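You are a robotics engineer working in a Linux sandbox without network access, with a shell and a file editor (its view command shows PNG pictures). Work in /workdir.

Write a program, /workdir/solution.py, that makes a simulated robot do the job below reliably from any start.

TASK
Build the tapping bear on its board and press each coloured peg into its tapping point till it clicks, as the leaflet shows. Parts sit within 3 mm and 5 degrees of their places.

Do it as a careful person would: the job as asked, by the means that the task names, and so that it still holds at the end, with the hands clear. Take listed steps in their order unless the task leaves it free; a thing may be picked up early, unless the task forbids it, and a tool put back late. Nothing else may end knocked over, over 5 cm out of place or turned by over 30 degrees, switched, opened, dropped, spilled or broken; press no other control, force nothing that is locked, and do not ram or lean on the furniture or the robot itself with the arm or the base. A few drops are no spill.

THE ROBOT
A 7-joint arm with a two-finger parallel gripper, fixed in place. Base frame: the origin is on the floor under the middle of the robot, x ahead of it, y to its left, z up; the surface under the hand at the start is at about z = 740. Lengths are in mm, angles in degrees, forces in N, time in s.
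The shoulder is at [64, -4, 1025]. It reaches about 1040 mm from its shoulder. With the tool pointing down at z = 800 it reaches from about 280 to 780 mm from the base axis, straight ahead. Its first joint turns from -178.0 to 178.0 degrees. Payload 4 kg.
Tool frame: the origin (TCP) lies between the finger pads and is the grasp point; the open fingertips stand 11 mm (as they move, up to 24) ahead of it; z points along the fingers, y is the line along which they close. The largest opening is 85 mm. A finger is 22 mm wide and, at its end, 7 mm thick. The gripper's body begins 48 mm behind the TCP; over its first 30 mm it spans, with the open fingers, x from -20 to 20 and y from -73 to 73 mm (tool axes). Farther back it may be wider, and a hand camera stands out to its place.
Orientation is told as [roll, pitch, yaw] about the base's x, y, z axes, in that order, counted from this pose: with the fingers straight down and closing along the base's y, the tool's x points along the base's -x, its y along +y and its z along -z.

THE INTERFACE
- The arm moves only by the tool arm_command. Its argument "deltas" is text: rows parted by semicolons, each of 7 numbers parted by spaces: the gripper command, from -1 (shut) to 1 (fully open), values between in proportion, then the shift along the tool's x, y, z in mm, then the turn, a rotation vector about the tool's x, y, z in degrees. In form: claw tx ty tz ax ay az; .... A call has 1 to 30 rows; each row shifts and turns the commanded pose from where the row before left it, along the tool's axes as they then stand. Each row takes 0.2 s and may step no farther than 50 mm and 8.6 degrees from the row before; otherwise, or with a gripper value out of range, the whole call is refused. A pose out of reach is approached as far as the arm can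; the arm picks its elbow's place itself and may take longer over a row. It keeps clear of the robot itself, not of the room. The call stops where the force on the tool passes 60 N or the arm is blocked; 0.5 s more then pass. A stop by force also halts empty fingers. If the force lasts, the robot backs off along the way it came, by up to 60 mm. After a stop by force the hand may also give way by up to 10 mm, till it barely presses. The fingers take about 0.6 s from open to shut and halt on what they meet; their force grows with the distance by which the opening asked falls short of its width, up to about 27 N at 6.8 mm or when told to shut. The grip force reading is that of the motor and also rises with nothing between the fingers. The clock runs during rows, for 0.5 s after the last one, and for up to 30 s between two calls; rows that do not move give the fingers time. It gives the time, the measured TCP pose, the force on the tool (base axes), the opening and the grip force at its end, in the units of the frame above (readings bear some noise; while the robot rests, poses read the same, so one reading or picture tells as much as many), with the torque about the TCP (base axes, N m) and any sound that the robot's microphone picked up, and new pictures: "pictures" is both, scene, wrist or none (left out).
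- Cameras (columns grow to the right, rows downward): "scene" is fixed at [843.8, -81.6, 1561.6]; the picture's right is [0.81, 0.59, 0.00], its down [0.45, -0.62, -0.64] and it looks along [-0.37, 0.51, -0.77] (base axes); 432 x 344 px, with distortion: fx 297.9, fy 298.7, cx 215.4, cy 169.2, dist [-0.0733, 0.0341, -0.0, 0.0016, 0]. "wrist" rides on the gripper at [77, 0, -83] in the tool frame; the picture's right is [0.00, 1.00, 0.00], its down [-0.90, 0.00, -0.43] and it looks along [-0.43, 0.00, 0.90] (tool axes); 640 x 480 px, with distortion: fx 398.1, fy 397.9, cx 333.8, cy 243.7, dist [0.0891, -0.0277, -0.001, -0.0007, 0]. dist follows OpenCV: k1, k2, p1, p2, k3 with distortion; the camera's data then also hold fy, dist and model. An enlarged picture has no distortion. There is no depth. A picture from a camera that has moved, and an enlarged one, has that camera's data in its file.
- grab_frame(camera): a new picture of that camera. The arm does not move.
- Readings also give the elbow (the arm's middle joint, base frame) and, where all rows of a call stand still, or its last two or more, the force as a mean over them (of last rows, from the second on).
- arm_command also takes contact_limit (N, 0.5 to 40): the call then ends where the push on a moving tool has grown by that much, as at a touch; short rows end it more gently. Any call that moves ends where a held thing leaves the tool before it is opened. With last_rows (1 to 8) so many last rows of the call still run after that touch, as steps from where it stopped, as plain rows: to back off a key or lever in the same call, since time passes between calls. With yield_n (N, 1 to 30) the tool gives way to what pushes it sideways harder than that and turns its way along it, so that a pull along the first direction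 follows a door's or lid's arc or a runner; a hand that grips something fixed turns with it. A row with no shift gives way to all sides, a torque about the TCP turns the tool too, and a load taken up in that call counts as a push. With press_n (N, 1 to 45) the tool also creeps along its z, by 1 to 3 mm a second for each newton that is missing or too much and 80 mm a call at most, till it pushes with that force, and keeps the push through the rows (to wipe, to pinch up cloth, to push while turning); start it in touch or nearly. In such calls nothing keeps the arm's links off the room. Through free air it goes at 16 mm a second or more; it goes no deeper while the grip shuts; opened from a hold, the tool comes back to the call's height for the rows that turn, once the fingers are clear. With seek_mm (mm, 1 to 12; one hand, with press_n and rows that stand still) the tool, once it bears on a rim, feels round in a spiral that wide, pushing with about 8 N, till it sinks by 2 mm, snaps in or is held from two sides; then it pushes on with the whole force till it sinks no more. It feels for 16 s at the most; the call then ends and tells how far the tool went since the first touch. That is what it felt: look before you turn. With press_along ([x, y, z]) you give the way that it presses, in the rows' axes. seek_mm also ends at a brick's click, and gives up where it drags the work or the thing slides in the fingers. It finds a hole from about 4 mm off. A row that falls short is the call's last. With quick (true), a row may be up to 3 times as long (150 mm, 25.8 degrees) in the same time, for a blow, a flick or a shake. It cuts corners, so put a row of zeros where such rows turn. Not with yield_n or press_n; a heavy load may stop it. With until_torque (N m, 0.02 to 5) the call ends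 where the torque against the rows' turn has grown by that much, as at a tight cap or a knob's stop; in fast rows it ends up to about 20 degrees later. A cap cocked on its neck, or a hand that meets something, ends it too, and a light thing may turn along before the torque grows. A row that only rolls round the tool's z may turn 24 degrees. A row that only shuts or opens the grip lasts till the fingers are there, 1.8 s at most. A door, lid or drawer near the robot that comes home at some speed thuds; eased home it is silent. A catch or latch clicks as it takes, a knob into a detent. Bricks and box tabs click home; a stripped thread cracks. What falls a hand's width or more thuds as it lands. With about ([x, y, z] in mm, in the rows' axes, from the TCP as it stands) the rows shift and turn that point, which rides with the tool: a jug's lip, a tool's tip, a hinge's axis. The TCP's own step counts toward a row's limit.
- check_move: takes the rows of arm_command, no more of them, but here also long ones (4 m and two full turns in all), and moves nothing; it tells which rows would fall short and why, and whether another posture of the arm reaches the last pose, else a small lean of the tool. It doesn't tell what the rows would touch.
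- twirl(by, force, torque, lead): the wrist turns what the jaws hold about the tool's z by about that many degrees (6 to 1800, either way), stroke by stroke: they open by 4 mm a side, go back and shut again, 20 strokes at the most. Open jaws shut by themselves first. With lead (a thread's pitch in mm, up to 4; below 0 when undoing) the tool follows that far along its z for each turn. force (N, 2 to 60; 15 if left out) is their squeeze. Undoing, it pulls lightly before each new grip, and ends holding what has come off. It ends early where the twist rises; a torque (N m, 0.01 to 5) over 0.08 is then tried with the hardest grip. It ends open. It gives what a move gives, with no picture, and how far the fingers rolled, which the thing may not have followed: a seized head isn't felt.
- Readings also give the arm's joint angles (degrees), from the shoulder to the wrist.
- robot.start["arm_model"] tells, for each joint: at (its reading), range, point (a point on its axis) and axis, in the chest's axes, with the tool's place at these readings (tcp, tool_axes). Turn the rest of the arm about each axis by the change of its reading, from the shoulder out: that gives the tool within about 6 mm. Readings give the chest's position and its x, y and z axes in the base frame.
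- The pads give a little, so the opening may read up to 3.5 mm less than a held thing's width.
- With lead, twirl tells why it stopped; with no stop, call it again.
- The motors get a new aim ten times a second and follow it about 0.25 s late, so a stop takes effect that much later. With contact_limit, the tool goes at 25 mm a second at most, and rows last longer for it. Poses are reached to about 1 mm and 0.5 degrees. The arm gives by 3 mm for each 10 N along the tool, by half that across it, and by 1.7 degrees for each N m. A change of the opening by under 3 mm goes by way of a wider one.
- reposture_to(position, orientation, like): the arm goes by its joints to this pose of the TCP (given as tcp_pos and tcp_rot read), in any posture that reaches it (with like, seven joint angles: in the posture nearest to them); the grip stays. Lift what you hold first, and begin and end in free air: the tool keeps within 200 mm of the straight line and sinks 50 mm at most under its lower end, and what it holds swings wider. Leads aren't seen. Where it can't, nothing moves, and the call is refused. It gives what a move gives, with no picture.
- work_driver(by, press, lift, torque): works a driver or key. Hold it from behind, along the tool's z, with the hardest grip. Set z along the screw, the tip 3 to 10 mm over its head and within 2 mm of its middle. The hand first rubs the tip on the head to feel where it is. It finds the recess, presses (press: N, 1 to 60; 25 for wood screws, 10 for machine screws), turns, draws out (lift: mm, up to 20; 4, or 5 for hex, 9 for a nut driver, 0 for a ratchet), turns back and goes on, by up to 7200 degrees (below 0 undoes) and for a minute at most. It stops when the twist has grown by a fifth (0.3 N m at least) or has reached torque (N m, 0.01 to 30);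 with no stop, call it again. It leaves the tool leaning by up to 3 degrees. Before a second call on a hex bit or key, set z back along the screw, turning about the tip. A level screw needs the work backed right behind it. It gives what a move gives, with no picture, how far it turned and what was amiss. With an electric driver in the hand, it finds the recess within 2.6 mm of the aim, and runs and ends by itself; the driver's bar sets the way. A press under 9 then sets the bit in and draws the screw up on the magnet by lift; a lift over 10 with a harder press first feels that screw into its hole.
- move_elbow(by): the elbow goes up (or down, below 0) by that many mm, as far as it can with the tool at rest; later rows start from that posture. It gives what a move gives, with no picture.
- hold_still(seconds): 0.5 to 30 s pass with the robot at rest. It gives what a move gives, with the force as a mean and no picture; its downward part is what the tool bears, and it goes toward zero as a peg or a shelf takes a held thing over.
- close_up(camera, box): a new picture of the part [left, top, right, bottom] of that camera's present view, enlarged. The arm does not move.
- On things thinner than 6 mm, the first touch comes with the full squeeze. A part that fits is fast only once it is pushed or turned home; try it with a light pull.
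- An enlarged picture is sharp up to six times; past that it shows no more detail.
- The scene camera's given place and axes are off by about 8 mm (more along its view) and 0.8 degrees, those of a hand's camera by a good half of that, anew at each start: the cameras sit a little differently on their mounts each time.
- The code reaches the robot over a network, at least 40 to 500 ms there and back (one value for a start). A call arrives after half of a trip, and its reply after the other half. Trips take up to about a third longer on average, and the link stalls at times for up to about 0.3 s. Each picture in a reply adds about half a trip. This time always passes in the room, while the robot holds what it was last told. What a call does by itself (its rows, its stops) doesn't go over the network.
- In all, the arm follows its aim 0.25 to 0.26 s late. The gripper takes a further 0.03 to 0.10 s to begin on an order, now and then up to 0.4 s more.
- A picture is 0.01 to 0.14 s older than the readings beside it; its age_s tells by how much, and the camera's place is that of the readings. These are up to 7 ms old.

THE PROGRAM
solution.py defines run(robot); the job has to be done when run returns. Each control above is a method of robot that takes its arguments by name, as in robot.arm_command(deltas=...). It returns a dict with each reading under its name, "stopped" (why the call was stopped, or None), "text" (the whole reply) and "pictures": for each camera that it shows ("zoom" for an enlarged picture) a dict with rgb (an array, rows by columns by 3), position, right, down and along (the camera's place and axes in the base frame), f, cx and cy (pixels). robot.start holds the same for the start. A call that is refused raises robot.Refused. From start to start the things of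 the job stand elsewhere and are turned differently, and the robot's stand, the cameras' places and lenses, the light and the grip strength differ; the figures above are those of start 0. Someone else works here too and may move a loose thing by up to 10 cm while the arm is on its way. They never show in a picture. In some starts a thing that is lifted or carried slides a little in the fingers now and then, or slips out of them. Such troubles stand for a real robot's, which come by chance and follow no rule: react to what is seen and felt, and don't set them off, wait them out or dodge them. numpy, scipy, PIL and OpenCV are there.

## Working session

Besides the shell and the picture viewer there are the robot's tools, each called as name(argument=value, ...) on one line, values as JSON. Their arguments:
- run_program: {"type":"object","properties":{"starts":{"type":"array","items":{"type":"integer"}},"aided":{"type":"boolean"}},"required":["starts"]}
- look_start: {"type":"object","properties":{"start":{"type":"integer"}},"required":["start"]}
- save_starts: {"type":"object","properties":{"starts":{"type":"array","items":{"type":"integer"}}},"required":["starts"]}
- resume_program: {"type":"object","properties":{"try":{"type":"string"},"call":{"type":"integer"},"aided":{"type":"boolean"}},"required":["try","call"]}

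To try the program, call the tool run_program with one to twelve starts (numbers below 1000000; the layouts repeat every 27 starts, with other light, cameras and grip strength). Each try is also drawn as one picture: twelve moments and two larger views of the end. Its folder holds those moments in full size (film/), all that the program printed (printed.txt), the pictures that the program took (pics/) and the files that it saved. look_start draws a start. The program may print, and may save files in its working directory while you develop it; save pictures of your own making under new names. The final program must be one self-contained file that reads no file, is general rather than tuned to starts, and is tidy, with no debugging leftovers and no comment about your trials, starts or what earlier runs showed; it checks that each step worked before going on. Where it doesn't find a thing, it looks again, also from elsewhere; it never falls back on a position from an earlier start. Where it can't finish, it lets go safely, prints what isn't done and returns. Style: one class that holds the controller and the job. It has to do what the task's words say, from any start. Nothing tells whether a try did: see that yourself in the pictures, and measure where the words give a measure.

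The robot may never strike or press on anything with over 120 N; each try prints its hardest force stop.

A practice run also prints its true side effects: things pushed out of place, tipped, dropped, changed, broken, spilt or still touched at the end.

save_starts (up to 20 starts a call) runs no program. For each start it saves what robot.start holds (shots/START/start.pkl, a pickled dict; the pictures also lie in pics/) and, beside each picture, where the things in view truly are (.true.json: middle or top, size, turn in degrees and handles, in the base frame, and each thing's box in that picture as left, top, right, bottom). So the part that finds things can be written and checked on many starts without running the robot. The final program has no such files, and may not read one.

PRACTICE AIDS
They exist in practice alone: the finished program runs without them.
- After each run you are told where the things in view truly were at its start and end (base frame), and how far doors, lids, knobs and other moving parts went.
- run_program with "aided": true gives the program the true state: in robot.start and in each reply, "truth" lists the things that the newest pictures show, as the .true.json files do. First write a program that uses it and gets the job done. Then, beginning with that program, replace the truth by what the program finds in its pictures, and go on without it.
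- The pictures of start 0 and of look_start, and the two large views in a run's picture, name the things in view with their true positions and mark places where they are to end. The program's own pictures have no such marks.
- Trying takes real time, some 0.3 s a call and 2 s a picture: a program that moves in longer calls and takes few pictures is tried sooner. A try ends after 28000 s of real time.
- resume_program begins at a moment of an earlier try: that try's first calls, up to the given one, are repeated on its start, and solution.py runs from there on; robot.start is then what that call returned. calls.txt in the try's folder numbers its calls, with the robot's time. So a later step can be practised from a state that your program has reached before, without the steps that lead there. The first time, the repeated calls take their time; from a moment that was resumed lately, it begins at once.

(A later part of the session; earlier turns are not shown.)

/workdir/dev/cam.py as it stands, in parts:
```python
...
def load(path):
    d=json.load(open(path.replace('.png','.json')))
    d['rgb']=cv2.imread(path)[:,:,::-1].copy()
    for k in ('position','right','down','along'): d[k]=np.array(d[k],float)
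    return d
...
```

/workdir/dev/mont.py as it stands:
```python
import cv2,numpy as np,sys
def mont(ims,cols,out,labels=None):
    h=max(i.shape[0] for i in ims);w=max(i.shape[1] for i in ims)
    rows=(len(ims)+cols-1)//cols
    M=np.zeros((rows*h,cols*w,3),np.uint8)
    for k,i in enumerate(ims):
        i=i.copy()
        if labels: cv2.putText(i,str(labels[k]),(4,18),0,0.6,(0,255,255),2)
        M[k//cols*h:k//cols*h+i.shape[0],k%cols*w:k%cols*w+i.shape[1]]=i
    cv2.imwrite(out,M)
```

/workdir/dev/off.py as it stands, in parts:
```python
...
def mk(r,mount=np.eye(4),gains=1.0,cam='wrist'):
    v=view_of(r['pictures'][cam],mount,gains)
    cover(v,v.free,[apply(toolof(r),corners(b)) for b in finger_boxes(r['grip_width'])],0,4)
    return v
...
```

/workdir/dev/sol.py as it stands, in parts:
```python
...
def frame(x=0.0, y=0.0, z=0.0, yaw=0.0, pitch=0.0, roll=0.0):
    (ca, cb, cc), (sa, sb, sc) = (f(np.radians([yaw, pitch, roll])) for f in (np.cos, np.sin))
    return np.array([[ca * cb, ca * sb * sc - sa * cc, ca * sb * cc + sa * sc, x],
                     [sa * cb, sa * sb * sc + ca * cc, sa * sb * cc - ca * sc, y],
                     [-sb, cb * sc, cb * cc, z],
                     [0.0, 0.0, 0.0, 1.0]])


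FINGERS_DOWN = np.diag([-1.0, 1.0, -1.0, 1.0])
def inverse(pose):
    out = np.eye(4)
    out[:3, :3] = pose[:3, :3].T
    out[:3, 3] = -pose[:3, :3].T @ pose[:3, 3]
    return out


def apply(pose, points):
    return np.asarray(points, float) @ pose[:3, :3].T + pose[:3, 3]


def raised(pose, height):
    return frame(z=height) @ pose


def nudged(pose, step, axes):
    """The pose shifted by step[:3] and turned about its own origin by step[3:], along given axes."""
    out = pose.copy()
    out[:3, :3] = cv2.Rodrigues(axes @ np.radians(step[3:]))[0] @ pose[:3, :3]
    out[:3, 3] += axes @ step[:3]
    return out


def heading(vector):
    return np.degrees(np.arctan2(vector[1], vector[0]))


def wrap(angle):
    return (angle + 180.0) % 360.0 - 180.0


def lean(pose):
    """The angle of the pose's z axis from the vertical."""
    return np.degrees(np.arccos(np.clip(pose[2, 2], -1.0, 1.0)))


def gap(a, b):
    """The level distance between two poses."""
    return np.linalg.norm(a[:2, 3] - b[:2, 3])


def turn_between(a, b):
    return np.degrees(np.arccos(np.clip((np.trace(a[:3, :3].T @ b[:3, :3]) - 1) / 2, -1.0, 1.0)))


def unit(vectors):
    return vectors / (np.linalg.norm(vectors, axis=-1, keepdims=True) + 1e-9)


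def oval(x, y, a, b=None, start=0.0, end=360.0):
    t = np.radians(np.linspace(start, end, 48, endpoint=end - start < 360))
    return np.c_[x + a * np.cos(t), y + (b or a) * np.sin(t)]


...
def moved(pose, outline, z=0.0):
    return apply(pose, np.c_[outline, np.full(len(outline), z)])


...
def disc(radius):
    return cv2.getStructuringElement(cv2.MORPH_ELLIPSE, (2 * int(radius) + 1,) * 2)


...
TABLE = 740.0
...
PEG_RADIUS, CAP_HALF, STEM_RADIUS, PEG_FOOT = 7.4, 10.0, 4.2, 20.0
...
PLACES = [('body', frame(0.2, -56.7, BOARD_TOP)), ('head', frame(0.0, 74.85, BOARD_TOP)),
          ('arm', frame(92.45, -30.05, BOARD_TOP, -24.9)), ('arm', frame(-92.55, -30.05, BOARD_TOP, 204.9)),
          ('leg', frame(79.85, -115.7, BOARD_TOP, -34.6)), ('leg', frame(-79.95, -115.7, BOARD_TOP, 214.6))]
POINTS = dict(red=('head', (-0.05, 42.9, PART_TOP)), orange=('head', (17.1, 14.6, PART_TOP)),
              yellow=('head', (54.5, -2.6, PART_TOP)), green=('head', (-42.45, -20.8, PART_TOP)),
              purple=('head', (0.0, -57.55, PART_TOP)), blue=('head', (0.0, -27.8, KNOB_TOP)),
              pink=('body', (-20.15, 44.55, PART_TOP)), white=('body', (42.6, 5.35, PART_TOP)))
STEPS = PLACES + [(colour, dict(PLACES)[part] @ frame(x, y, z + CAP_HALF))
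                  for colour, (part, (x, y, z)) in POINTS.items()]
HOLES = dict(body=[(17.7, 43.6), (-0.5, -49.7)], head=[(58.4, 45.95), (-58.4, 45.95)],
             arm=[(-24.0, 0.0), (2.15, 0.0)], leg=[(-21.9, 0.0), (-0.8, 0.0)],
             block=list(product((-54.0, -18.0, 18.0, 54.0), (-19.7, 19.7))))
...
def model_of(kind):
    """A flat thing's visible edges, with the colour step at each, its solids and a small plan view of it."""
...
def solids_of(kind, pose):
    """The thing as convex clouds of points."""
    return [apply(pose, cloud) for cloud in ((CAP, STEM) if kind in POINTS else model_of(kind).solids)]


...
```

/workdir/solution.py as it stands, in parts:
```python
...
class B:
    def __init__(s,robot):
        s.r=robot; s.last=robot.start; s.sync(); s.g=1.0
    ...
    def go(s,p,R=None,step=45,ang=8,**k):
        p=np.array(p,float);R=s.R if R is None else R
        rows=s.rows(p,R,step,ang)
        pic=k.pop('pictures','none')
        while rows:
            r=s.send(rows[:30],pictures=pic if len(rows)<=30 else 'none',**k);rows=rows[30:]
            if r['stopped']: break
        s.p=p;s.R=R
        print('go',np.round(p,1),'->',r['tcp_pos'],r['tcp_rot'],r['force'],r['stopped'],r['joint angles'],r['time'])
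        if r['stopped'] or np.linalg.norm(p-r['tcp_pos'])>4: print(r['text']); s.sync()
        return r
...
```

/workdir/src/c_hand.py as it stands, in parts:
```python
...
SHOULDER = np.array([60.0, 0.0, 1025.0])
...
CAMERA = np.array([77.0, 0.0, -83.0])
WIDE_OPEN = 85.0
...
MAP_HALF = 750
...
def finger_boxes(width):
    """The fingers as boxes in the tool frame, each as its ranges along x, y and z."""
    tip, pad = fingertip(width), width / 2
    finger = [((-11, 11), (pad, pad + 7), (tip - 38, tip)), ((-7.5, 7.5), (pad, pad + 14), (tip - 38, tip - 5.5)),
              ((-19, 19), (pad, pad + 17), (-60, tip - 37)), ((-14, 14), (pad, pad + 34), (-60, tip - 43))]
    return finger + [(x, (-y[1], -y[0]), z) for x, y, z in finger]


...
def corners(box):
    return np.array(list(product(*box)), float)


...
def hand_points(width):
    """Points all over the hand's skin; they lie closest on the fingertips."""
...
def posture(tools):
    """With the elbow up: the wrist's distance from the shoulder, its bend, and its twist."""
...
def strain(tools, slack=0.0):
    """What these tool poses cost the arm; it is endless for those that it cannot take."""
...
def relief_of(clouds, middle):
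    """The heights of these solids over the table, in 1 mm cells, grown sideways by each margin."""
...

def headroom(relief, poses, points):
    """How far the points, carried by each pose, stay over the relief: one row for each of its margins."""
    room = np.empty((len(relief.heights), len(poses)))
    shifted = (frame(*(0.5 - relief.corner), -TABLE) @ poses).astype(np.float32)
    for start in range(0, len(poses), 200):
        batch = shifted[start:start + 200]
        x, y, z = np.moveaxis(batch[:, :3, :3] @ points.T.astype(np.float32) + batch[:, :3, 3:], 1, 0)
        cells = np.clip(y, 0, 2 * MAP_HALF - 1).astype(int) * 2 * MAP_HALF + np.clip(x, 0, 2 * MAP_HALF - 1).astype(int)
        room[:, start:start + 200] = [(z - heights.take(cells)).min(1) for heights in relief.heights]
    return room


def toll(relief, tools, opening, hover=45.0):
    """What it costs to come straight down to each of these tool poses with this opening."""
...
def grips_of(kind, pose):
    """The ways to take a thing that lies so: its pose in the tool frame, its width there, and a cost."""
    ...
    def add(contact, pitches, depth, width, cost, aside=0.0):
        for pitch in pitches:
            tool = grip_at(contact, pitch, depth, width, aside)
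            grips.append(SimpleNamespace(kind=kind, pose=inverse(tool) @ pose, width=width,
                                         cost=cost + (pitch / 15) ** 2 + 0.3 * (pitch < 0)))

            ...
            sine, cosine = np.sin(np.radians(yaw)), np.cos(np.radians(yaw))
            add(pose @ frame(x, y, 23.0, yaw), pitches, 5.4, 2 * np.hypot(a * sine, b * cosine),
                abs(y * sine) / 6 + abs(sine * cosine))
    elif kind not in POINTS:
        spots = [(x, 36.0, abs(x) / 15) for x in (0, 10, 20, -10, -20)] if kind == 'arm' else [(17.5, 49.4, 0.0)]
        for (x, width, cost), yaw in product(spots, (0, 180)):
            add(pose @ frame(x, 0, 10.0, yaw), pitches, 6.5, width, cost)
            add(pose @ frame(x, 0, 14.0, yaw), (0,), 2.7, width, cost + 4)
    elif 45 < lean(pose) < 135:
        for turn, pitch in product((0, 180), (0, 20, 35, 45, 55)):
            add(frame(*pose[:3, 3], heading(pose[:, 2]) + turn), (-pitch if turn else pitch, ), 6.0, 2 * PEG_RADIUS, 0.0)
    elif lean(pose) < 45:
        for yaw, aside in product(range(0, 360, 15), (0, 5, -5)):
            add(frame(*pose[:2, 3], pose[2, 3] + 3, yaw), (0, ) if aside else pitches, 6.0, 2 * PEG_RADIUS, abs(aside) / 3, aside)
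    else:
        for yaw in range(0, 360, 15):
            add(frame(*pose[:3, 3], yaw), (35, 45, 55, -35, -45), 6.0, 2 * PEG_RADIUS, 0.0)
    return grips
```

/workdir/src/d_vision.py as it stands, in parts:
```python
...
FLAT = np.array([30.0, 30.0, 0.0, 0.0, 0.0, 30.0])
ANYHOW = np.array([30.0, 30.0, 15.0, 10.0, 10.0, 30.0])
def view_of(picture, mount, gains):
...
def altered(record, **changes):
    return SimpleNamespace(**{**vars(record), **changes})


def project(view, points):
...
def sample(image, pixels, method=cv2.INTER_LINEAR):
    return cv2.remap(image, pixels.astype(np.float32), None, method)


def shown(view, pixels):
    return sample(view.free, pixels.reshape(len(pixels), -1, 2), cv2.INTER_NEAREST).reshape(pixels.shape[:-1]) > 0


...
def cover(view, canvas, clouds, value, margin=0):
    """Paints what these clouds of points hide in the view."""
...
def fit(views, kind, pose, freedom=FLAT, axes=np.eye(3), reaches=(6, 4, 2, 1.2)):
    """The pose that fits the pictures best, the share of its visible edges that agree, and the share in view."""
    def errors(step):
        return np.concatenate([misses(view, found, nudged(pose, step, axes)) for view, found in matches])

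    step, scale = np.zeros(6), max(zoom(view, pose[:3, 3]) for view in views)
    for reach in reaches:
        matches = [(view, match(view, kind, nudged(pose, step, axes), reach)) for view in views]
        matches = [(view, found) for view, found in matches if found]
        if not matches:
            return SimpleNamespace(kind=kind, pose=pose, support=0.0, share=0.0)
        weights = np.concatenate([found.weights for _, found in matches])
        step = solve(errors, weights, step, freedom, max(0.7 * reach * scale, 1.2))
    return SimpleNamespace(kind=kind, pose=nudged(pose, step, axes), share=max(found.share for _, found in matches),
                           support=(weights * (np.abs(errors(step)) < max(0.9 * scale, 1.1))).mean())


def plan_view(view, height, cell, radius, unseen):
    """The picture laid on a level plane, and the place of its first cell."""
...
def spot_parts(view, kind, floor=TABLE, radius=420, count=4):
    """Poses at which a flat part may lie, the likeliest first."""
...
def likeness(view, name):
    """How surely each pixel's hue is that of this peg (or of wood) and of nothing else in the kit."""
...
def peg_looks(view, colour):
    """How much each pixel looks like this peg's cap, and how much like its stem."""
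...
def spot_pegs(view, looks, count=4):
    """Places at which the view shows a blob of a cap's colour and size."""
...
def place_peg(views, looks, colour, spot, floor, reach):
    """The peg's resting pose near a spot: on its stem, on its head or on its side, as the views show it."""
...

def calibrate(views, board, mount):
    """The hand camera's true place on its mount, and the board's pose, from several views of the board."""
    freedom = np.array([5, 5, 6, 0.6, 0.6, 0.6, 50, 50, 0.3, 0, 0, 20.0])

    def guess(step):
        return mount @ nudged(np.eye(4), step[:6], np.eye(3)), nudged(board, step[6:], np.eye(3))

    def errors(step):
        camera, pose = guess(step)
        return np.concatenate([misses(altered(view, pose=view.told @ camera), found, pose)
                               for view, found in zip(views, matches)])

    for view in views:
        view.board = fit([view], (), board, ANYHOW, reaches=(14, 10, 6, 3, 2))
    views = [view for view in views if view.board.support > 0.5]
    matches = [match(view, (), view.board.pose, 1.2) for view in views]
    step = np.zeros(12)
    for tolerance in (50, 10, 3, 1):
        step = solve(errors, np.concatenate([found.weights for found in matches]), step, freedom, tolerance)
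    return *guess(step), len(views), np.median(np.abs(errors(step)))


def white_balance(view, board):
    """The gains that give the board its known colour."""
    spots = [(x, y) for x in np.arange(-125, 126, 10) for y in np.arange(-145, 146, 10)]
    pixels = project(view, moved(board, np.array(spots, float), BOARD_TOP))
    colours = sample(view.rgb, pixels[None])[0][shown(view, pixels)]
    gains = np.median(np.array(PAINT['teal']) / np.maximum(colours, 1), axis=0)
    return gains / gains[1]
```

```bash
cd /workdir && python - <<'E'
s=open('src/c_hand.py').read()
old=s[s.index("    elif 45 < lean(pose) < 135:"):]
new='''    elif lean(pose) < 45:
        for yaw in range(0, 360, 15):
            contact = frame(*pose[:2, 3], pose[2, 3] + 3, yaw)
            add(contact, pitches, 6.0, 2 * PEG_RADIUS, 0.0)
            for aside in (5, -5):
                add(contact, (0, 16, 32), 6.0, 2 * PEG_RADIUS, 1.5, aside)
    elif lean(pose) < 135:
        contact = frame(*pose[:3, 3], heading(pose[:, 2]))
        add(contact, (0, 20, 35, 45, 55), 6.0, 2 * PEG_RADIUS, 0.0)
        add(contact @ frame(yaw=180), (0, -20, -35, -45), 6.0, 2 * PEG_RADIUS, 0.0)
        for yaw in (90, -90):
            add(contact @ frame((CAP_HALF - PEG_FOOT) / 2, yaw=yaw), pitches, 6.0, CAP_HALF + PEG_FOOT, 10.0)
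    else:
        for yaw in range(0, 360, 15):
            add(frame(*pose[:3, 3], yaw), (35, 45, 55, -35, -45), 6.0, 2 * PEG_RADIUS, 0.0)
    return grips


def sweep(start, end):
    """Close-set tool poses from one to the other; the hand spins the way that the wrist allows."""
    ends = []
    for pose in (start, end):
        tilt = unit(np.cross([0, 0, -1.0], pose[:3, 2])) * np.arccos(np.clip(-pose[2, 2], -1, 1))
        spin = heading(pose[:3, 3] - SHOULDER) + posture(pose)[2]
        spin += wrap(heading(cv2.Rodrigues(-tilt)[0] @ pose[:3, 0]) - spin)
        ends.append(np.r_[pose[:3, 3], np.degrees(tilt), spin])
    change = ends[1] - ends[0]
    count = int(max(np.linalg.norm(change[:3]) / 20, np.linalg.norm(change[3:]) / 7)) + 2
    return np.array([nudged(frame(yaw=at[6] + 180) @ FINGERS_DOWN, at[:6], np.eye(3))
                     for at in np.linspace(*ends, count)])
'''
open('src/c_hand.py','w').write(s.replace(old,new))
s=open('src/d_vision.py').read()
s=s.replace('''def calibrate(''','''def in_sight(view, point, radius):
    """Whether the view shows the whole of a level square round the point."""
    return shown(view, project(view, point + corners(((-radius, 0, radius), (-radius, 0, radius), (0,))))).all()


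def find_leaflet(views, board):
    """The standing leaflet as a stair of slabs, from the bright line of its lower edge behind the board."""
    x, y = np.meshgrid(np.arange(-450, 451, 3.0), np.arange(150, 340, 3.0))
    options = []
    for yaw in range(-30, 31, 2):
        axes = board @ frame(yaw=yaw)
        rises, counts = 0.0, 0.0
        for view in views:
            pixels = project(view, apply(axes, np.dstack([x, y, 0 * x])))
            light, seen = sample(view.tones, pixels)[..., 2], shown(view, pixels)
            seen = seen[4:] & seen[:-4]
            rises, counts = rises + np.clip(light[4:] - light[:-4], -0.1, 0.25) * seen, counts + seen
        scores = cv2.blur((rises - 0.08 * counts) / np.maximum(counts, 1), (140, 2), borderType=cv2.BORDER_CONSTANT)
        row, column = np.unravel_index(scores.argmax(), scores.shape)
        options.append((scores.max(), axes @ frame(x[0, column], y[row + 1, 0])))
    score, edge = max(options, key=lambda option: option[0])
    if score < 0.05:
        return []
    return [apply(edge, corners(((-225, 225), (0.42 * (height - 15) - 8, 205), (height,))))
            for height in range(15, 271, 15)]


def find_boxes(views):
    """The large blue things beside the work, as solids."""
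    boxes = []
    for view in views:
        plan, low = plan_view(altered(view, tones=likeness(view, 'blue')), TABLE + 50, 3.0, 250, 0.0)
        blue = cv2.morphologyEx((plan > 0.5).astype(np.uint8), cv2.MORPH_OPEN, disc(1))
        for outline in cv2.findContours(blue, cv2.RETR_EXTERNAL, cv2.CHAIN_APPROX_SIMPLE)[0]:
            if cv2.contourArea(outline) > 200:
                boxes.append(moved(np.eye(4), low + 3.0 * outline[:, 0], TABLE + 65))
    return boxes


def calibrate(''')
open('src/d_vision.py','w').write(s)
E
cat > src/e_job.py <<'E'
# ---------------------------------------------------------------------------------------------
# The job. A step that goes amiss raises RuntimeError; the hand then lets go, looks again and retries.
# ---------------------------------------------------------------------------------------------

SLACK = 9.0
HOVER = 45.0
ATTEMPTS = 10


class BearBuilder:
    def __init__(self, robot):
        self.robot = robot
        self.mount, self.gains = np.eye(4), np.ones(3)
        self.board = None
        self.built = ()
        self.loose = []
        self.fixtures = []
        self.held = None
        self.opening = WIDE_OPEN
        self.clicked = set()
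        self.note(robot.start)

    # ---- moving -------------------------------------------------------------------------------

    def note(self, reply):
        self.reply = reply
        self.tool = frame(*reply['tcp_pos'], *reply['tcp_rot'][::-1]) @ FINGERS_DOWN
        self.width = float(np.clip(reply['grip_width'], 0, WIDE_OPEN))

    def send(self, poses, stride=45.0, pictures='none', **options):
        """Runs the tool through the poses, and tells whether it got to the end unhindered."""
        rows, last = [], self.tool
        for pose in poses:
            step = inverse(last) @ pose
            turn = Rotation.from_matrix(step[:3, :3]).as_rotvec()
            count = int(max(np.linalg.norm(step[:3, 3]) / stride, np.degrees(np.linalg.norm(turn)) / 8.3)) + 1
            rows += [[2 * self.opening / WIDE_OPEN - 1, *step[:3, 3] @ cv2.Rodrigues(turn * k / count)[0] / count,
                      *np.degrees(turn) / count] for k in range(count)]
            last = pose
        while rows:
            deltas = '; '.join(' '.join(f'{value:.3f}' for value in row) for row in rows[:30])
            rows = rows[30:]
            self.note(self.robot.arm_command(deltas=deltas, pictures='none' if rows else pictures, **options))
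            if self.held and self.width < self.held.width - 7:
                self.loose.append(SimpleNamespace(kind=self.held.kind, pose=self.tool @ self.held.pose, merit=0.0))
                self.held = None
                raise RuntimeError('it slipped out of the fingers')
            if self.reply['stopped'] or 'out of reach' in self.reply['text']:
                return False
        return True

    def move(self, *poses, **options):
        if not self.send([*poses, poses[-1], poses[-1]], **options) or np.abs(self.tool - poses[-1])[:, 3].max() > 8:
            raise RuntimeError('the arm did not get where it was sent')

    def travel(self, target, **options):
        """Goes to a tool pose, no higher than it takes for the hand and its load to clear everything."""
        path = sweep(self.tool, target)
        points = hand_points(round(max(self.width, self.opening)))
        if self.held:
            points = np.vstack([points, *solids_of(self.held.kind, self.held.pose)])
        need = np.maximum(12 - headroom(self.relief(), path, points)[-1], 0)
        need = cv2.dilate(need[None], np.ones((1, 5), np.uint8))[0]
        need = np.minimum(np.maximum.accumulate(need), np.maximum.accumulate(need[::-1])[::-1])
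        path = [raised(pose, lift) for pose, lift in zip(path, need)]
        start = [path[0]] * 2 if need[0] > 1 else []
        end = [path[-1]] * 2 if need[-1] > 1 else []
        self.move(*start, *(path[1:-1] if self.held else path[2:-1:2]), *end, target, **options)

    def lower(self, target, force):
        """Goes slowly to a pose just below; it tells how much of the way was left at a touch."""
        if self.send([target, target], stride=5.0, contact_limit=force):
            return 0.0
        return self.tool[2, 3] - target[2, 3]

    def spread(self, opening):
        self.opening = float(min(opening, WIDE_OPEN))
        self.send([self.tool] * 2)

    def unwind(self):
        """Brings the arm, at a safe height, into its elbow-up posture."""
        offset = self.tool[:3, 3] - SHOULDER
        azimuth = heading(offset)
        above = raised(self.tool, np.clip(TABLE + 330 - self.tool[2, 3], 0, 400))
        self.send([above])
        for radius in (np.clip(np.linalg.norm(offset[:2]), 450, 550), 500):
            spot = apply(frame(*SHOULDER[:2], TABLE + 340, azimuth), [radius, 0, 0])
            try:
                self.note(self.robot.reposture_to(position=spot.tolist(), orientation=[0, 0, float(wrap(azimuth + 180))],
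                                                  like=[float(azimuth), 20, 0, 80, 0, 80, 0]))
                return
            except self.robot.Refused:
                continue

    # ---- looking ------------------------------------------------------------------------------

    def relief(self, without=None):
        clouds = [cloud for thing in self.loose if thing is not without for cloud in solids_of(thing.kind, thing.pose)]
        return relief_of(self.fixtures + solids_of(self.built, self.board) + clouds, self.board[:3, 3])

    def view(self):
        """The newest picture of the hand camera, with what the fingers and the known wood cover in it."""
        view = view_of(self.reply['pictures']['wrist'], self.mount, self.gains)
        cover(view, view.free, [apply(self.tool, corners(box)) for box in finger_boxes(self.width)], 0, 4)
        return view

    def mark_known(self, view):
        parts = [(thing.kind, thing.pose) for thing in self.loose if thing.kind not in POINTS]
        parts += [(STEPS[step][0], self.board @ STEPS[step][1]) for step in self.built if step < len(PLACES)]
        for kind, pose in parts:
            cover(view, view.wood, solids_of(kind, pose), 1, 2)
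            cover(view, view.rings, [moved(pose, oval(x, y, 11.5), z) for part, (x, y, z) in POINTS.values()
                                     if part == kind], 1)

    def look_from(self, eye, twist=0.0, pitch=25.0):
        """Takes a picture with the camera at that point, or as near to it as the arm can bring it."""
        tools, costs = [], []
        for back, spin, tip in product(range(0, 201, 40), range(-120, 121, 20), range(5, 46, 5)):
            tool = frame(*eye, heading(eye - SHOULDER)) @ frame(-back, 0, -back / 4, 180 + spin, tip) @ FINGERS_DOWN
            tools.append(tool @ frame(*-CAMERA))
            costs.append(back / 6 + abs(spin - twist) / 30 + abs(tip - pitch) / 10)
        tools = np.array(tools)
        costs = costs + strain(tools)
        order = np.argsort(costs)[:150]
        clear = headroom(self.relief(), tools[order], hand_points(WIDE_OPEN))[-1] > 10
        if not np.isfinite(costs[order[clear]]).any():
            return []
        self.travel(tools[order[clear][0]], pictures='wrist')
        return [self.view()]

    def look_round(self, spot, height, span):
        """Two pictures of a spot, from either side of it along the table."""
        eyes = [np.r_[spot[:2], TABLE + height] + side * span * self.board[:3, 0] for side in (-1, 1)]
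        eyes.sort(key=lambda eye: np.linalg.norm(eye - self.tool[:3, 3]))
        return [view for eye in eyes for view in self.look_from(eye)]

    def spot_board(self, view, radius, freedom):
        fits = [fit([view], self.built, pose, freedom, reaches=(14, 9, 6, 4, 2))
                for pose in spot_parts(view, self.built, radius=radius)]
        return max(fits, key=lambda found: found.support * min(found.share, 0.6))

    def find_board(self):
        """Finds the board, first in the scene picture, else by sweeping the hand camera over the table."""
        scene = view_of(self.robot.start['pictures']['scene'], np.eye(4), 1.0)
        self.board = self.spot_board(scene, 1300, FLAT).pose
        spots = [self.board[:2, 3]] + [apply(frame(yaw=yaw), [550, 0, 0])[:2] for yaw in (45, 15, -15, -45, 75)]
        for spot in spots:
            for view in self.look_from(np.r_[spot, TABLE + 400]):
                found = self.spot_board(view, 450, ANYHOW)
                if found.support > 0.6:
                    self.board = frame(*found.pose[:2, 3], TABLE, heading(found.pose[:, 0]))
                    self.gains = self.gains * white_balance(view, found.pose)
                    return
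        raise RuntimeError('the board is nowhere to be seen')

    def calibrate(self):
        """Measures where the hand camera really sits, from several views of the board."""
        views = []
        for x, y, height, twist, pitch in ((0, -130, 270, 0, 45), (-90, -60, 240, 100, 15), (-110, 10, 300, 0, 25),
                                           (0, 50, 260, 0, 10), (110, 10, 300, 0, 25), (90, -60, 240, -100, 15)):
            views += self.look_from(apply(self.board, [x, y, height]), twist, pitch)
        mount, board, count, error = calibrate(views, self.board, self.mount)
        if count < 4 or error > 0.8:
            raise RuntimeError('the hand camera could not be calibrated')
        self.mount, self.board = mount, board

    def find_parts(self, views, kind):
        sightings = []
        for view in views:
            for pose in spot_parts(view, kind, count=6 if kind in ('arm', 'leg') else 3):
                if any(gap(pose, found.pose) < 10 and found.support > 0.85 for found in sightings):
                    continue
                found = fit([view], kind, pose)
                if found.support > 0.4 and found.share > 0.6:
                    showing = [other for other in views if other is view or in_sight(other, pose[:3, 3], 25)]
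                    sightings.append(fit(showing, kind, found.pose, reaches=(3, 1.5, 1.2)))
        return [altered(found, merit=found.support) for found in sightings if found.support > 0.55]

    def find_pegs(self, views, colour, relief):
        looks = [peg_looks(view, colour) for view in views]
        spots, sightings = [], []
        for index, view in enumerate(views):
            for spot in spot_pegs(view, looks[index]):
                place = apply(inverse(self.board), np.r_[spot, TABLE])
                if place[1] < -240 or any(np.linalg.norm(spot - other) < 12 for other in spots):
                    continue
                spots.append(spot)
                floor = height_at(relief, spot)
                if floor > TABLE + 45:
                    continue
                showing = [k for k, other in enumerate(views) if k == index or in_sight(other, np.r_[spot, floor + 15], 14)]
                showing = sorted(showing, key=lambda k: np.linalg.norm(views[k].pose[:2, 3] - spot))[:3]
                found = place_peg([views[k] for k in showing], [looks[k] for k in showing], colour, spot, floor, 12)
                sightings.append(altered(found, merit=found.score * (0.6 + 0.4 * found.support) - 0.1 * (len(showing) < 2)))
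        return [found for found in sightings if found.merit > 0.45]

    def identify(self, views, kinds):
        """Brings the list of loose things up to date, for these kinds, with what the views show."""
        wanted = [kind for step, (kind, _) in enumerate(STEPS) if step not in self.built] + ['block']
        seated = [self.board @ STEPS[step][1] for step in self.built if step < len(PLACES)]
        for pegs in (False, True):
            group = [kind for kind in dict.fromkeys(wanted) if kind in kinds and (kind in POINTS) == pegs]
            if not group:
                continue
            old = [thing for thing in self.loose if thing.kind in group]
            self.loose = [thing for thing in self.loose if thing.kind not in group]
            sightings = [altered(thing, merit=thing.merit - 0.05) for thing in old
                         if not any(in_sight(view, thing.pose[:3, 3], 20 if pegs else 45) for view in views)]
            if pegs:
                for view in views:
                    self.mark_known(view)
                relief = relief_of(self.fixtures + solids_of(self.built, self.board), self.board[:3, 3])
                sightings += [found for kind in group for found in self.find_pegs(views, kind, relief)]
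            else:
                sightings += [found for kind in group for found in self.find_parts(views, kind)
                              if all(gap(found.pose, pose) > 12 for pose in seated)]
            for found in sorted(sightings, key=lambda found: -found.merit):
                if (sum(thing.kind == found.kind for thing in self.loose) < wanted.count(found.kind)
                        and all(gap(found.pose, thing.pose) > 12 for thing in self.loose)):
                    self.loose.append(found)

    def survey(self):
        """Looks over the whole work area for the loose things and for what stands in the way."""
        self.spread(WIDE_OPEN)
        spots = [(x, -140) for x in range(400, -401, -200)] + [(x, 90) for x in range(-400, 401, 200)]
        views = [view for x, y in spots for view in self.look_from(apply(self.board, [x, y, 380]))]
        self.fixtures = find_leaflet(views, self.board) + find_boxes(views)
        self.identify(views, list(HOLES) + list(POINTS))

    def inspect(self, kind, near):
        """A close look at the loose thing of this kind that lies nearest to a pose."""
        self.spread(WIDE_OPEN)
        known = [thing for thing in self.loose if thing.kind == kind]
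        if known:
            spot = min(known, key=lambda thing: gap(thing.pose, near)).pose
            views = self.look_round(spot[:3, 3], 210 if kind in POINTS else 260, 45)
            self.identify(views, [kind])
            known = [thing for thing in self.loose if thing.kind == kind and gap(thing.pose, spot) < 30]
            if known:
                return min(known, key=lambda thing: gap(thing.pose, spot))
        raise LookupError(f'the {kind} is not where it was')

    # ---- planning -----------------------------------------------------------------------------

    def goals_of(self, step):
        kind, place = STEPS[step]
        return np.array([self.board @ place @ frame(yaw=yaw) for yaw in range(0, 360, 15 if kind in POINTS else 360)])

    def free_spots(self, thing, step, relief):
        """Poses in which the thing could be set down on the open table, and what each costs."""
        kind = thing.kind
        spots = [apply(self.board, [x, y, 0]) for x, y in product(range(-330, 391, 30), range(-110, 161, 30))]
        if kind in POINTS:
            room = headroom(relief, np.array([frame(*spot) for spot in spots]), moved(np.eye(4), np.vstack(
                [oval(0, 0, radius) for radius in (1, 15, 30, 45)]), 1.0))[-1]
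            spots = sorted((spot for spot, height in zip(spots, room) if height > 0),
                           key=lambda spot: np.linalg.norm(spot[:2] - thing.pose[:2, 3])
                           + 3 * abs(np.linalg.norm(spot[:2] - SHOULDER[:2]) - 580))[:8]
            rests = [(frame(z=PEG_FOOT, yaw=yaw), 0.0) for yaw in range(0, 360, 15)]
            rests += [(frame(z=PEG_RADIUS, yaw=yaw, pitch=90) @ frame(yaw=spin), 60.0)
                      for yaw, spin in product(range(0, 360, 30), range(0, 360, 90))]
            options = [(frame(*spot) @ rest, cost + index / 4) for index, spot in enumerate(spots) for rest, cost in rests]
        else:
            yaw = heading((self.board @ STEPS[step][1])[:, 0])
            spots = [frame(*spot, yaw + turn) for spot in spots + [np.r_[thing.pose[:2, 3], TABLE]] for turn in range(0, 360, 30)]
            outline = np.vstack([cloud[cloud[:, 2] == 0] * [share, share, 1] + [0, 0, 1] for cloud in model_of(kind).solids for share in (1, 0.7, 0.4)])
            room = headroom(relief, np.array(spots), outline)
            options = [(pose, gap(pose, thing.pose) / 150 + 3.0 * (wide < 0)) for pose, narrow, wide in zip(spots, room[2], room[3]) if narrow > 0]
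            options = sorted(options, key=lambda option: option[1] + gap(option[0], frame(*SHOULDER)) / 50)[:250]
        return np.array([pose for pose, _ in options]).reshape(-1, 4, 4), np.array([cost for _, cost in options])

    def plan(self, thing, step):
        """Chooses a grip and where to go with it: to the step's place or, failing that, to a better start."""
        relief = self.relief(without=thing)
        grips = grips_of(thing.kind, thing.pose)
        known = {}

        def tolls(grip, poses, name):
            key = (name, *np.round(grip.pose[:3].ravel() + 0.0, 1)) if thing.kind not in POINTS else (name, *np.round(grip.pose[:3, 2:].ravel(), 2))
            if key not in known:
                known[key] = toll(relief, poses @ inverse(grip.pose), grip.width + SLACK)
            return known[key]

        picks = np.array([grip.cost + toll(relief, thing.pose[None] @ inverse(grip.pose), grip.width + SLACK)[0] for grip in grips])
        goals = self.goals_of(step)
        places = np.array([tolls(grip, goals, 'place').min() for grip in grips])
        best = np.argmin(picks + places)
        if picks[best] + places[best] < 18:
            return grips[best], goals, True
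        spots, costs = self.free_spots(thing, step, relief)
        able = np.flatnonzero(np.isfinite(picks) | np.isfinite(places))
        if len(spots) and len(able):
            table = np.array([tolls(grips[k], spots, 'spot') for k in able])
            first = picks[able, None] + table
            second = (table + (places + [grip.cost for grip in grips])[able, None]).min(0)
            if thing.kind in POINTS:
                second = 0 * costs
            else:
                turns = np.array([turn_between(spot, goals[0]) for spot in spots])
                second = np.minimum(second, 60 + turns / 5 + np.array([gap(spot, frame(*SHOULDER)) for spot in spots]) / 10)
            total = first + second + costs
            k, spot = np.unravel_index(total.argmin(), total.shape)
            if total[k, spot] < picks[best] + places[best]:
                return grips[able[k]], spots[spot][None], False
        if np.isfinite(picks[best] + places[best]):
            return grips[best], goals, True
        raise RuntimeError(f'there is no way to take the {thing.kind}')

    # ---- handling -----------------------------------------------------------------------------

    def pick(self, thing, grip):
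        kind = thing.kind
        self.opening = min(grip.width + SLACK, WIDE_OPEN)
        self.travel(raised(thing.pose @ inverse(grip.pose), HOVER), pictures='wrist')
        view = self.view()
        again = fit([view], kind, thing.pose, np.array([2, 2, 0, 0, 0, 0 if kind in POINTS else 2.0]), reaches=(2.5, 1.5, 1.2))
        if kind not in POINTS:
            if again.support < 0.5:
                raise RuntimeError(f'the {kind} has moved')
            thing.pose = again.pose
        tool = thing.pose @ inverse(grip.pose)
        if self.lower(raised(tool, 8), 4.0) > 0 or self.lower(tool, 4.0) > 1.5:
            raise RuntimeError(f'the fingers met something beside the {kind}')
        pose = inverse(self.tool) @ thing.pose
        self.spread(0)
        if abs(self.width - grip.width + 1) > 3.5:
            raise RuntimeError(f'the fingers missed the {kind}')
        self.loose = [other for other in self.loose if other is not thing]
        pose[1, 3] = grip.pose[1, 3]
        self.held = altered(grip, pose=pose)
        self.move(raised(self.tool, 25), stride=12.0, pictures='wrist')
        self.check_hold(self.view())

    def check_hold(self, view):
        """Measures how the held thing sits in the fingers."""
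        kind, pose = self.held.kind, self.tool @ self.held.pose
        if kind in POINTS:
            found = fit([view], kind, pose, np.array([0.25, 0.3, 0.5, 0, 1.0, 0]), self.tool[:3, :3], (3, 2, 1.2))
        else:
            found = fit([view], kind, pose, np.array([2, 1, 2, 2, 4, 3.0]), self.tool[:3, :3])
        if found.support > 0.5:
            self.held.pose = inverse(self.tool) @ found.pose
        return found

    def release(self):
        held, self.held = self.held, None
        self.loose.append(SimpleNamespace(kind=held.kind, pose=self.tool @ held.pose, merit=0.5))
        self.spread(self.width + SLACK - 1)
        self.move(raised(self.tool, 30), stride=10.0)

    def best_goal(self, goals):
        costs = toll(self.relief(), goals @ inverse(self.held.pose), self.held.width + SLACK)
        costs += [turn_between(goal @ inverse(self.held.pose), self.tool) / 200 for goal in goals]
        return goals[costs.argmin()]

    def put_down(self, goal):
        self.travel(raised(goal, 15) @ inverse(self.held.pose), pictures='wrist')
        self.check_hold(self.view())
        self.lower(raised(goal, -2.5) @ inverse(self.held.pose), 2.5)
        self.release()

    def aim(self, step, goal, height):
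        """Hovers with the held thing over its place and measures both; gives the place as now seen."""
        self.travel(raised(goal, height) @ inverse(self.held.pose), pictures='wrist')
        view = self.view()
        self.check_hold(view)
        cover(view, view.free, solids_of(self.held.kind, self.tool @ self.held.pose), 0, 5)
        found = fit([view], self.built, self.board, np.array([1.5, 1.5, 0, 0, 0, 0.5]), reaches=(4, 2, 1.2))
        if found.support < 0.4:
            raise RuntimeError('the board has moved')
        goal = found.pose @ inverse(self.board) @ goal
        self.board = found.pose
        if self.held.kind in POINTS:
            part = POINTS[self.held.kind][0]
            place = self.board @ dict(PLACES)[part]
            found = fit([view], part, place, np.array([0.5, 0.5, 0, 0, 0, 0.3]), reaches=(1.5, 1.2))
            goal = found.pose @ inverse(place) @ goal
        return goal

    def mount_part(self, step, goal):
        goal = self.aim(step, goal, 30)
        tool = goal @ inverse(self.held.pose)
        self.lower(raised(tool, 18), 5.0)
        left = self.lower(raised(tool, -2), 7.0)
        self.release()

    def insert_peg(self, step, goal):
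        goal = self.aim(step, goal, 25)
        tool = goal @ inverse(self.held.pose)
        self.lower(raised(tool, 13), 4.0)
        left = self.lower(raised(tool, -2), 5.0)
        for _ in range(4):
            self.lower(raised(self.tool, -4), 8.0)
        self.lower(raised(self.tool, 6), 40)
        self.release()

    def do_step(self, step):
        kind, place = STEPS[step]
        for _ in range(ATTEMPTS):
            try:
                thing = self.inspect(kind, self.board @ place)
                grip, goals, final = self.plan(thing, step)
                self.pick(thing, grip)
                goal = self.best_goal(goals)
                if not final:
                    self.put_down(goal)
                    continue
                (self.insert_peg if kind in POINTS else self.mount_part)(step, goal)
                self.loose.pop()
                self.built += (step,)
                return True
            except LookupError as trouble:
                print(trouble)
                self.survey()
            except RuntimeError as trouble:
                print(trouble)
                self.held = None
                self.spread(self.width + SLACK)
                self.send([raised(self.tool, 50)])
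        return False

    def build(self):
        self.unwind()
        self.find_board()
        self.calibrate()
        self.survey()
        for step in range(len(STEPS)):
            self.do_step(step)
        self.look_from(apply(self.board, [0, 0, 350]))


def run(robot):
    BearBuilder(robot).build()
E
python - <<'E'
s=open('/workdir/src/c_hand.py').read()
s=s.replace('''def headroom(''','''def height_at(relief, spot):
    column, row = np.clip(np.round(spot[:2] - relief.corner), 0, 2 * MAP_HALF - 1).astype(int)
    return TABLE + float(relief.heights[0][row, column])


def headroom(''')
open('/workdir/src/c_hand.py','w').write(s)
E
cat > dev/hook.py <<'E'


# ======================= development hook (not part of the final program) =======================
import time as _time, traceback as _tb, pickle as _pickle
np.set_printoptions(precision=2, suppress=True, linewidth=200)
_LOG = open('log.txt', 'w', buffering=1)
_S = SimpleNamespace(calls=0, depth=0, views=[], pics=0)
def _log(*a): print('  ' * _S.depth + ' '.join(str(x) for x in a), file=_LOG)
def _p(pose): return f'[{pose[0,3]:.1f} {pose[1,3]:.1f} {pose[2,3]:.1f} yaw {heading(pose[:,0]):.1f} lean {lean(pose):.1f}]'
def _fmt(x):
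    if isinstance(x, np.ndarray) and x.shape == (4, 4): return _p(x)
    if isinstance(x, np.ndarray): return str(x) if x.size < 8 else f'array{x.shape}'
    if isinstance(x, SimpleNamespace):
        if hasattr(x, 'tones'): return f'view{getattr(x, "n", "")}'
        return '{' + ' '.join(f'{k}={_fmt(v)}' for k, v in vars(x).items() if k not in ('heights',)) + '}'
    if isinstance(x, (list, tuple)): return '(' + ', '.join(_fmt(v) for v in x) + ')'
    if isinstance(x, (float, np.floating)): return f'{x:.2f}'
    return str(x)
class _Robot:
    def __init__(s, r): s.r = r; s.start = r.start; s.Refused = r.Refused
    def __getattr__(s, name):
        def call(**k):
            _S.calls += 1
            try: r = getattr(s.r, name)(**k)
            except Exception as e:
                _log('#', _S.calls, name, 'REFUSED', e); raise
            o = {a: (round(b, 1) if isinstance(b, float) else b) for a, b in k.items() if a not in ('deltas', 'pictures')}
            known = ('time', 'tcp_', 'force', 'torque', 'grip_', 'joint', 'elbow', 'chest', 'mean force', 'picture', 'wrist', 'scene', 'truth')
            extra = [l[:200] for l in r['text'].split('\n') if l.strip() and not l.startswith(known)]
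            if 'tcp_pos' in r:
                _log('#', _S.calls, name[:3], k.get('deltas', '').count(';') + 1, o or '', f"t={r['time']}", r['tcp_pos'], r['tcp_rot'], 'F', r['force'], 'w', r['grip_width'], 'q', np.round(r['joint angles']).astype(int).tolist(), extra or '')
            return r
        return call
def _wrap(name):
    f = getattr(BearBuilder, name)
    def g(self, *a, **k):
        _log('>', name, *[_fmt(x) for x in a]); _S.depth += 1; t = _time.process_time()
        try: r = f(self, *a, **k)
        except BaseException as e:
            _S.depth -= 1; _log('!', name, repr(e)); raise
        _S.depth -= 1
        if r is not None: _log('<', name, _fmt(r), f'cpu {_time.process_time() - t:.1f}')
        if name in ('survey',):
            for th in self.loose: _log('   ', _fmt(th))
        if name == 'calibrate': _log('mount', self.mount[:3, 3], np.degrees(cv2.Rodrigues(self.mount[:3, :3])[0].ravel()), _p(self.board), self.gains)
        if name == 'check_hold': _log('held', self.held and self.held.pose[:3, 3], self.held and Rotation.from_matrix(self.held.pose[:3, :3] @ FINGERS_DOWN[:3, :3]).as_euler('zyx', degrees=True))
        if name == 'aim': _log('board', _p(self.board))
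        return r
    setattr(BearBuilder, name, g)
for _n in [n for n, f in vars(BearBuilder).items() if callable(f) and n not in ('__init__', 'note', 'send', 'move', 'travel', 'spread', 'relief', 'view', 'mark_known', 'look_from', 'look_round', 'goals_of', 'free_spots', 'find_parts', 'find_pegs', 'identify', 'best_goal', 'build')]: _wrap(_n)
_view = BearBuilder.view
def _v(self):
    v = _view(self); v.n = _S.calls
    pic = dict(self.reply['pictures']['wrist']); pic['rgb'] = cv2.imencode('.jpg', pic['rgb'], [1, 97, cv2.IMWRITE_JPEG_SAMPLING_FACTOR, cv2.IMWRITE_JPEG_SAMPLING_FACTOR_444])[1]
    with open('views.pkl', 'ab') as f:
        _pickle.dump(dict(n=v.n, pic=pic, tool=self.tool, width=self.width, mount=self.mount, gains=self.gains, board=self.board, built=self.built, loose=self.loose, held=self.held, fixtures=self.fixtures, truth=self.reply.get('truth')), f)
    return v
BearBuilder.view = _v
def run(robot):
    b = BearBuilder(_Robot(robot))
    try: b.build()
    except BaseException:
        _log(_tb.format_exc()); print(_tb.format_exc()[-600:])
    _log('END', b.built, 'cpu', _time.process_time())
E
cat > dev/build.sh <<'E'
#!/bin/bash
cd /workdir
python - "$@" <<'P'
import glob,sys
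parts=[open(f).read().strip('\n') for f in sorted(glob.glob('src/*.py'))]
s='\n\n\n'.join(parts)+'\n'
open('dev/sol.py','w').write(s)
if 'hook' in sys.argv: open('solution.py','w').write(s+open('dev/hook.py').read())
if 'final' in sys.argv: open('solution.py','w').write(s)
P
python -m pyflakes dev/sol.py 2>/dev/null; python -c "import sys;sys.path.insert(0,'dev');import sol"
E
dev/build.sh hook
cat > dev/t10.py <<'E'
from off import *
import json
for s in range(27):
    st=pickle.load(open(f'shots/{s}/start.pkl','rb'))
    T={}
    for cam in('scene','wrist'):
        for t in json.load(open(f'shots/{s}/pics/000_{cam}.true.json'))['things']: T[(t['name'],tuple(t['centre']))]=t
    b=BearBuilder(SimpleNamespace(start=st));t0=time.time()
    for t in T.values():
        k=t['name'].split()[-1];P=frame(*t['centre'][:2],740,t['yaw'])
        if k=='board': b.board=P
        elif k=='peg':
            b.loose.append(SimpleNamespace(kind=t['name'].split()[0],merit=1,pose=P@(frame(z=20) if t['tilt']<45 else frame(z=7.4,pitch=90) if t['tilt']<135 else frame(z=10,roll=180))))
        elif k in HOLES: b.loose.append(SimpleNamespace(kind=k,pose=P,merit=1))
    b.fixtures=[apply(b.board@frame(0,215),corners(((-225,225),(0.42*(h-15)-8,205),(h,)))) for h in range(15,271,15)]
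    out=[]
    for i,(k,place) in enumerate(STEPS):
        th=[t for t in b.loose if t.kind==k]
        if not th: out.append(k+'?');b.built+=(i,);continue
        th=min(th,key=lambda t:gap(t.pose,b.board@place));o=k[:3]
        for _ in range(4):
            try: g,goals,final=b.plan(th,i)
            except RuntimeError: o+='!FAIL';break
            tool=th.pose@inverse(g.pose);o+=f':{180-lean(tool):.0f}'
            if final: break
            th.pose=goals[0];o+='>'
        out.append(o);b.loose=[t for t in b.loose if t is not th];b.built+=(i,)
    print(s,round(gap(b.board,frame(*SHOULDER))),' '.join(out),round(time.time()-t0),flush=True)
E
timeout 570 python dev/t10.py
```

```text
0 623 bod:24 hea:24>:16 arm:0 arm:0 leg:0 leg:0 red:16 ora:8 yel:8 gre:8 pur:0 blu:0 pin:0 whi:0 7
1 572 bod:0 hea:16 arm:0 arm:0 leg:0 leg:0 red:8 ora:0 yel:0 gre:8 pur:16 blu:0 pin:0 whi:0 4
2 627 bod:16 hea:16 arm:0 arm:0 leg:0 leg:8 red:16 ora:8 yel:8 gre:8 pur:0 blu:0 pin:8 whi:0 4
3 603 bod:8 hea:16 arm:0 arm:0 leg:0 leg:0 red:8 ora:8 yel:0 gre:8 pur:0 blu:0 pin:0 whi:0 4
4 649 bod:8 hea:32 arm:0 arm:32>:0 leg:0 leg:24 red:16 ora:8 yel:8 gre:8 pur:0 blu:8 pin:0 whi:0 6
5 532 bod:0 hea:0 arm:0 arm:0 leg:0 leg:0 red:0 ora:16 yel:0 gre:8 pur:8 blu:0 pin!FAIL whi:0 5
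6 582 bod:24 hea:24 arm:0 arm:0 leg:0 leg:0 red:32 ora:0 yel:0 gre:8 pur:0 blu:0 pin:0 whi:0 5
7 578 bod:16 hea:8 arm:0 arm:0 leg:8 leg:0 red:8 ora:8 yel:0 gre:8 pur:0 blu:0 pin:8 whi:0 4
8 584 bod:0 hea:16 arm:0 arm:0 leg:0 leg:0 red:8 ora:0 yel!FAIL gre:8 pur:0 blu:0 pin:8 whi:8 5
9 629 bod:16 hea:24 arm:0 arm:0 leg:0 leg:0 red:16 ora:8 yel:8 gre!FAIL pur:0 blu:8 pin:0 whi:0 4
10 578 bod:16 hea:0 arm:0 arm:0 leg:0 leg:0 red:8 ora:0 yel:0 gre:8 pur:0 blu:0 pin:8 whi:0 4
11 655 bod:24 hea:24>:16 arm:16 arm:0 leg:0 leg:0 red:16 ora:16 yel:16 gre:8 pur:0 blu:8 pin:0 whi:0 5
12 545 bod:0 hea!FAIL arm:0 arm:0 leg:0 leg:0 red:0 ora:0 yel:0 gre:35>:8 pur:16 blu:0 pin:8 whi:0 5
13 545 bod:8 hea:0 arm:0 arm:0 leg:8 leg:0 red:0 ora:0 yel:8 gre:8 pur:0 blu:0 pin:8 whi:0 4
14 590 bod:8 hea:8 arm:0 arm:0 leg:0 leg:0 red:8 ora:35>:0 yel!FAIL gre:8 pur:0 blu:8 pin:0 whi:0 4
15 656 bod:0 hea:32 arm:16 arm:24 leg:0 leg:8 red:16 ora:8 yel:8 gre:16 pur:0 blu:8 pin:0 whi:0 4
16 529 bod:0 hea:24 arm:0 arm:0 leg:0 leg:0 red:0 ora:8 yel:0 gre:8 pur:16 blu:0 pin:0 whi:0 4
17 535 bod:0 hea:0 arm:0 arm:0 leg:0 leg:0 red:0 ora:0 yel:8 gre:8 pur:0 blu:0 pin:8 whi:0 4
18 521 bod:0 hea:8 arm:8 arm:0 leg:0 leg:0 red:0 ora:0 yel:0 gre:0 pur:16 blu:0 pin:8 whi:8 4
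19 662 bod:8 hea:32>:16 arm:24 arm:0 leg:0 leg:0 red:16 ora:16 yel:8 gre:16 pur:0 blu:8 pin:0 whi:0 7
20 644 bod:16 hea:16 arm:0 arm:0 leg:0 leg:0 red:16 ora:8 yel:8 gre:8 pur:0 blu:8 pin:8 whi:8>:35>:0 4
21 629 bod:24 hea:16 arm:0 arm:0 leg:0 leg:0 red:16 ora:8 yel:8 gre:8 pur:0 blu:0 pin:8 whi:8 4
22 528 bod:0 hea:0 arm:8 arm:0 leg:0 leg:0 red:8 ora:0 yel:0 gre:8 pur:0 blu:0 pin:0 whi:0 5
23 608 bod:24 hea:0 arm:8 arm:0 leg:0 leg:0 red:8 ora:8 yel:8 gre:8 pur:16 blu:8 pin:8 whi:0 4
24 600 bod:8 hea:16 arm:0 arm:0 leg:0 leg:0 red:8 ora:8 yel:0 gre:16 pur:0 blu:0 pin:0 whi:0 4
25 498 bod:0 hea:8 arm:0 arm:0 leg:8 leg:0 red:8 ora:8 yel:0 gre:0 pur:24 blu:0 pin:16 whi:0 4
26 578 bod:24 hea:24 arm:0 arm:0 leg:0 leg:0 red:8 ora:0 yel:0 gre:8 pur:0 blu:0 pin:0 whi:8 5
```

run_program(starts=[3])

```text
start 3: the program ran to its end; ended at 258 s after 102 calls; force stops 0; side effects: none; picture: runs/010_start3/film.png
truly, at the start (base frame, mm): bear board middle [452.0, 458.0, 754.0], turned -41.0 degrees; bear body middle [679.0, 346.0, 754.0], turned -141.0 degrees; bear head middle [341.0, 708.0, 754.0], turned -46.0 degrees; bear arm middle [608.0, 236.0, 748.0], turned -74.0 degrees; bear arm middle [283.0, 585.0, 748.0], turned 96.0 degrees; bear leg middle [213.0, 508.0, 748.0], turned -124.0 degrees; bear leg middle [120.0, 571.0, 748.0], turned 86.0 degrees; red peg middle [412.0, 218.0, 755.0], turned 164.0 degrees; orange peg middle [497.0, 109.0, 755.0], turned 99.0 degrees; yellow peg middle [582.0, 37.0, 755.0], turned -97.0 degrees; green peg middle [757.0, 181.0, 755.0], turned 126.0 degrees; blue peg middle [650.0, 136.0, 755.0], turned 146.0 degrees; purple peg middle [570.0, 329.0, 755.0], turned -146.0 degrees; pink peg middle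 [621.0, 49.0, 755.0], turned 119.0 degrees; white peg middle [536.0, 77.0, 755.0], turned 130.0 degrees
truly, at the end (base frame, mm): bear board middle [452.0, 458.0, 754.0], turned -41.0 degrees; bear body middle [415.0, 415.0, 768.0], turned -41.0 degrees; bear head middle [500.0, 514.0, 768.0], turned -41.0 degrees; bear arm middle [501.0, 375.0, 762.0], turned -66.0 degrees; bear arm middle [363.0, 496.0, 762.0], turned 164.0 degrees; bear leg middle [436.0, 318.0, 762.0], turned -75.0 degrees; red peg middle [412.0, 218.0, 755.0], turned 164.0 degrees; orange peg middle [497.0, 109.0, 755.0], turned 99.0 degrees; yellow peg middle [582.0, 37.0, 755.0], turned -97.0 degrees; green peg middle [757.0, 181.0, 755.0], turned 126.0 degrees; blue peg middle [650.0, 136.0, 755.0], turned 146.0 degrees; purple peg middle [570.0, 329.0, 755.0], turned -146.0 degrees; pink peg middle [621.0, 49.0, 755.0], turned 119.0 degrees; white peg middle [536.0, 77.0, 755.0], turned 130.0 degrees; peg block middle [534.0, 173.0, 748.0], turned -45.0 degrees; blue plug middle [798.0, 165.0, 746.0], turned -45.0 degrees
a, **k)
             ~^^^^^^^^^^^^^^^
  File "solution.py", line 1073, in pick
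    again = fit([view], kind, thing.pose, np.array([2, 2, 0, 0, 0, 0 if kind in POINTS else 2.0]), reaches=(2.5, 1.5, 1.2))
  File "solution.py", line 563, in fit
    step = solve(errors, weights, step, freedom, max(0.7 * reach * scale, 1.2))
  File "solution.py", line 546, in solve
    guess[free] -= np.linalg.solve(weighted @ slopes.T + np.diag(freedom[free] ** -2),
                                                                 ~~~~~~~~~~~~~~^^~~~
ValueError: Integers to negative integer powers are not allowed.
```

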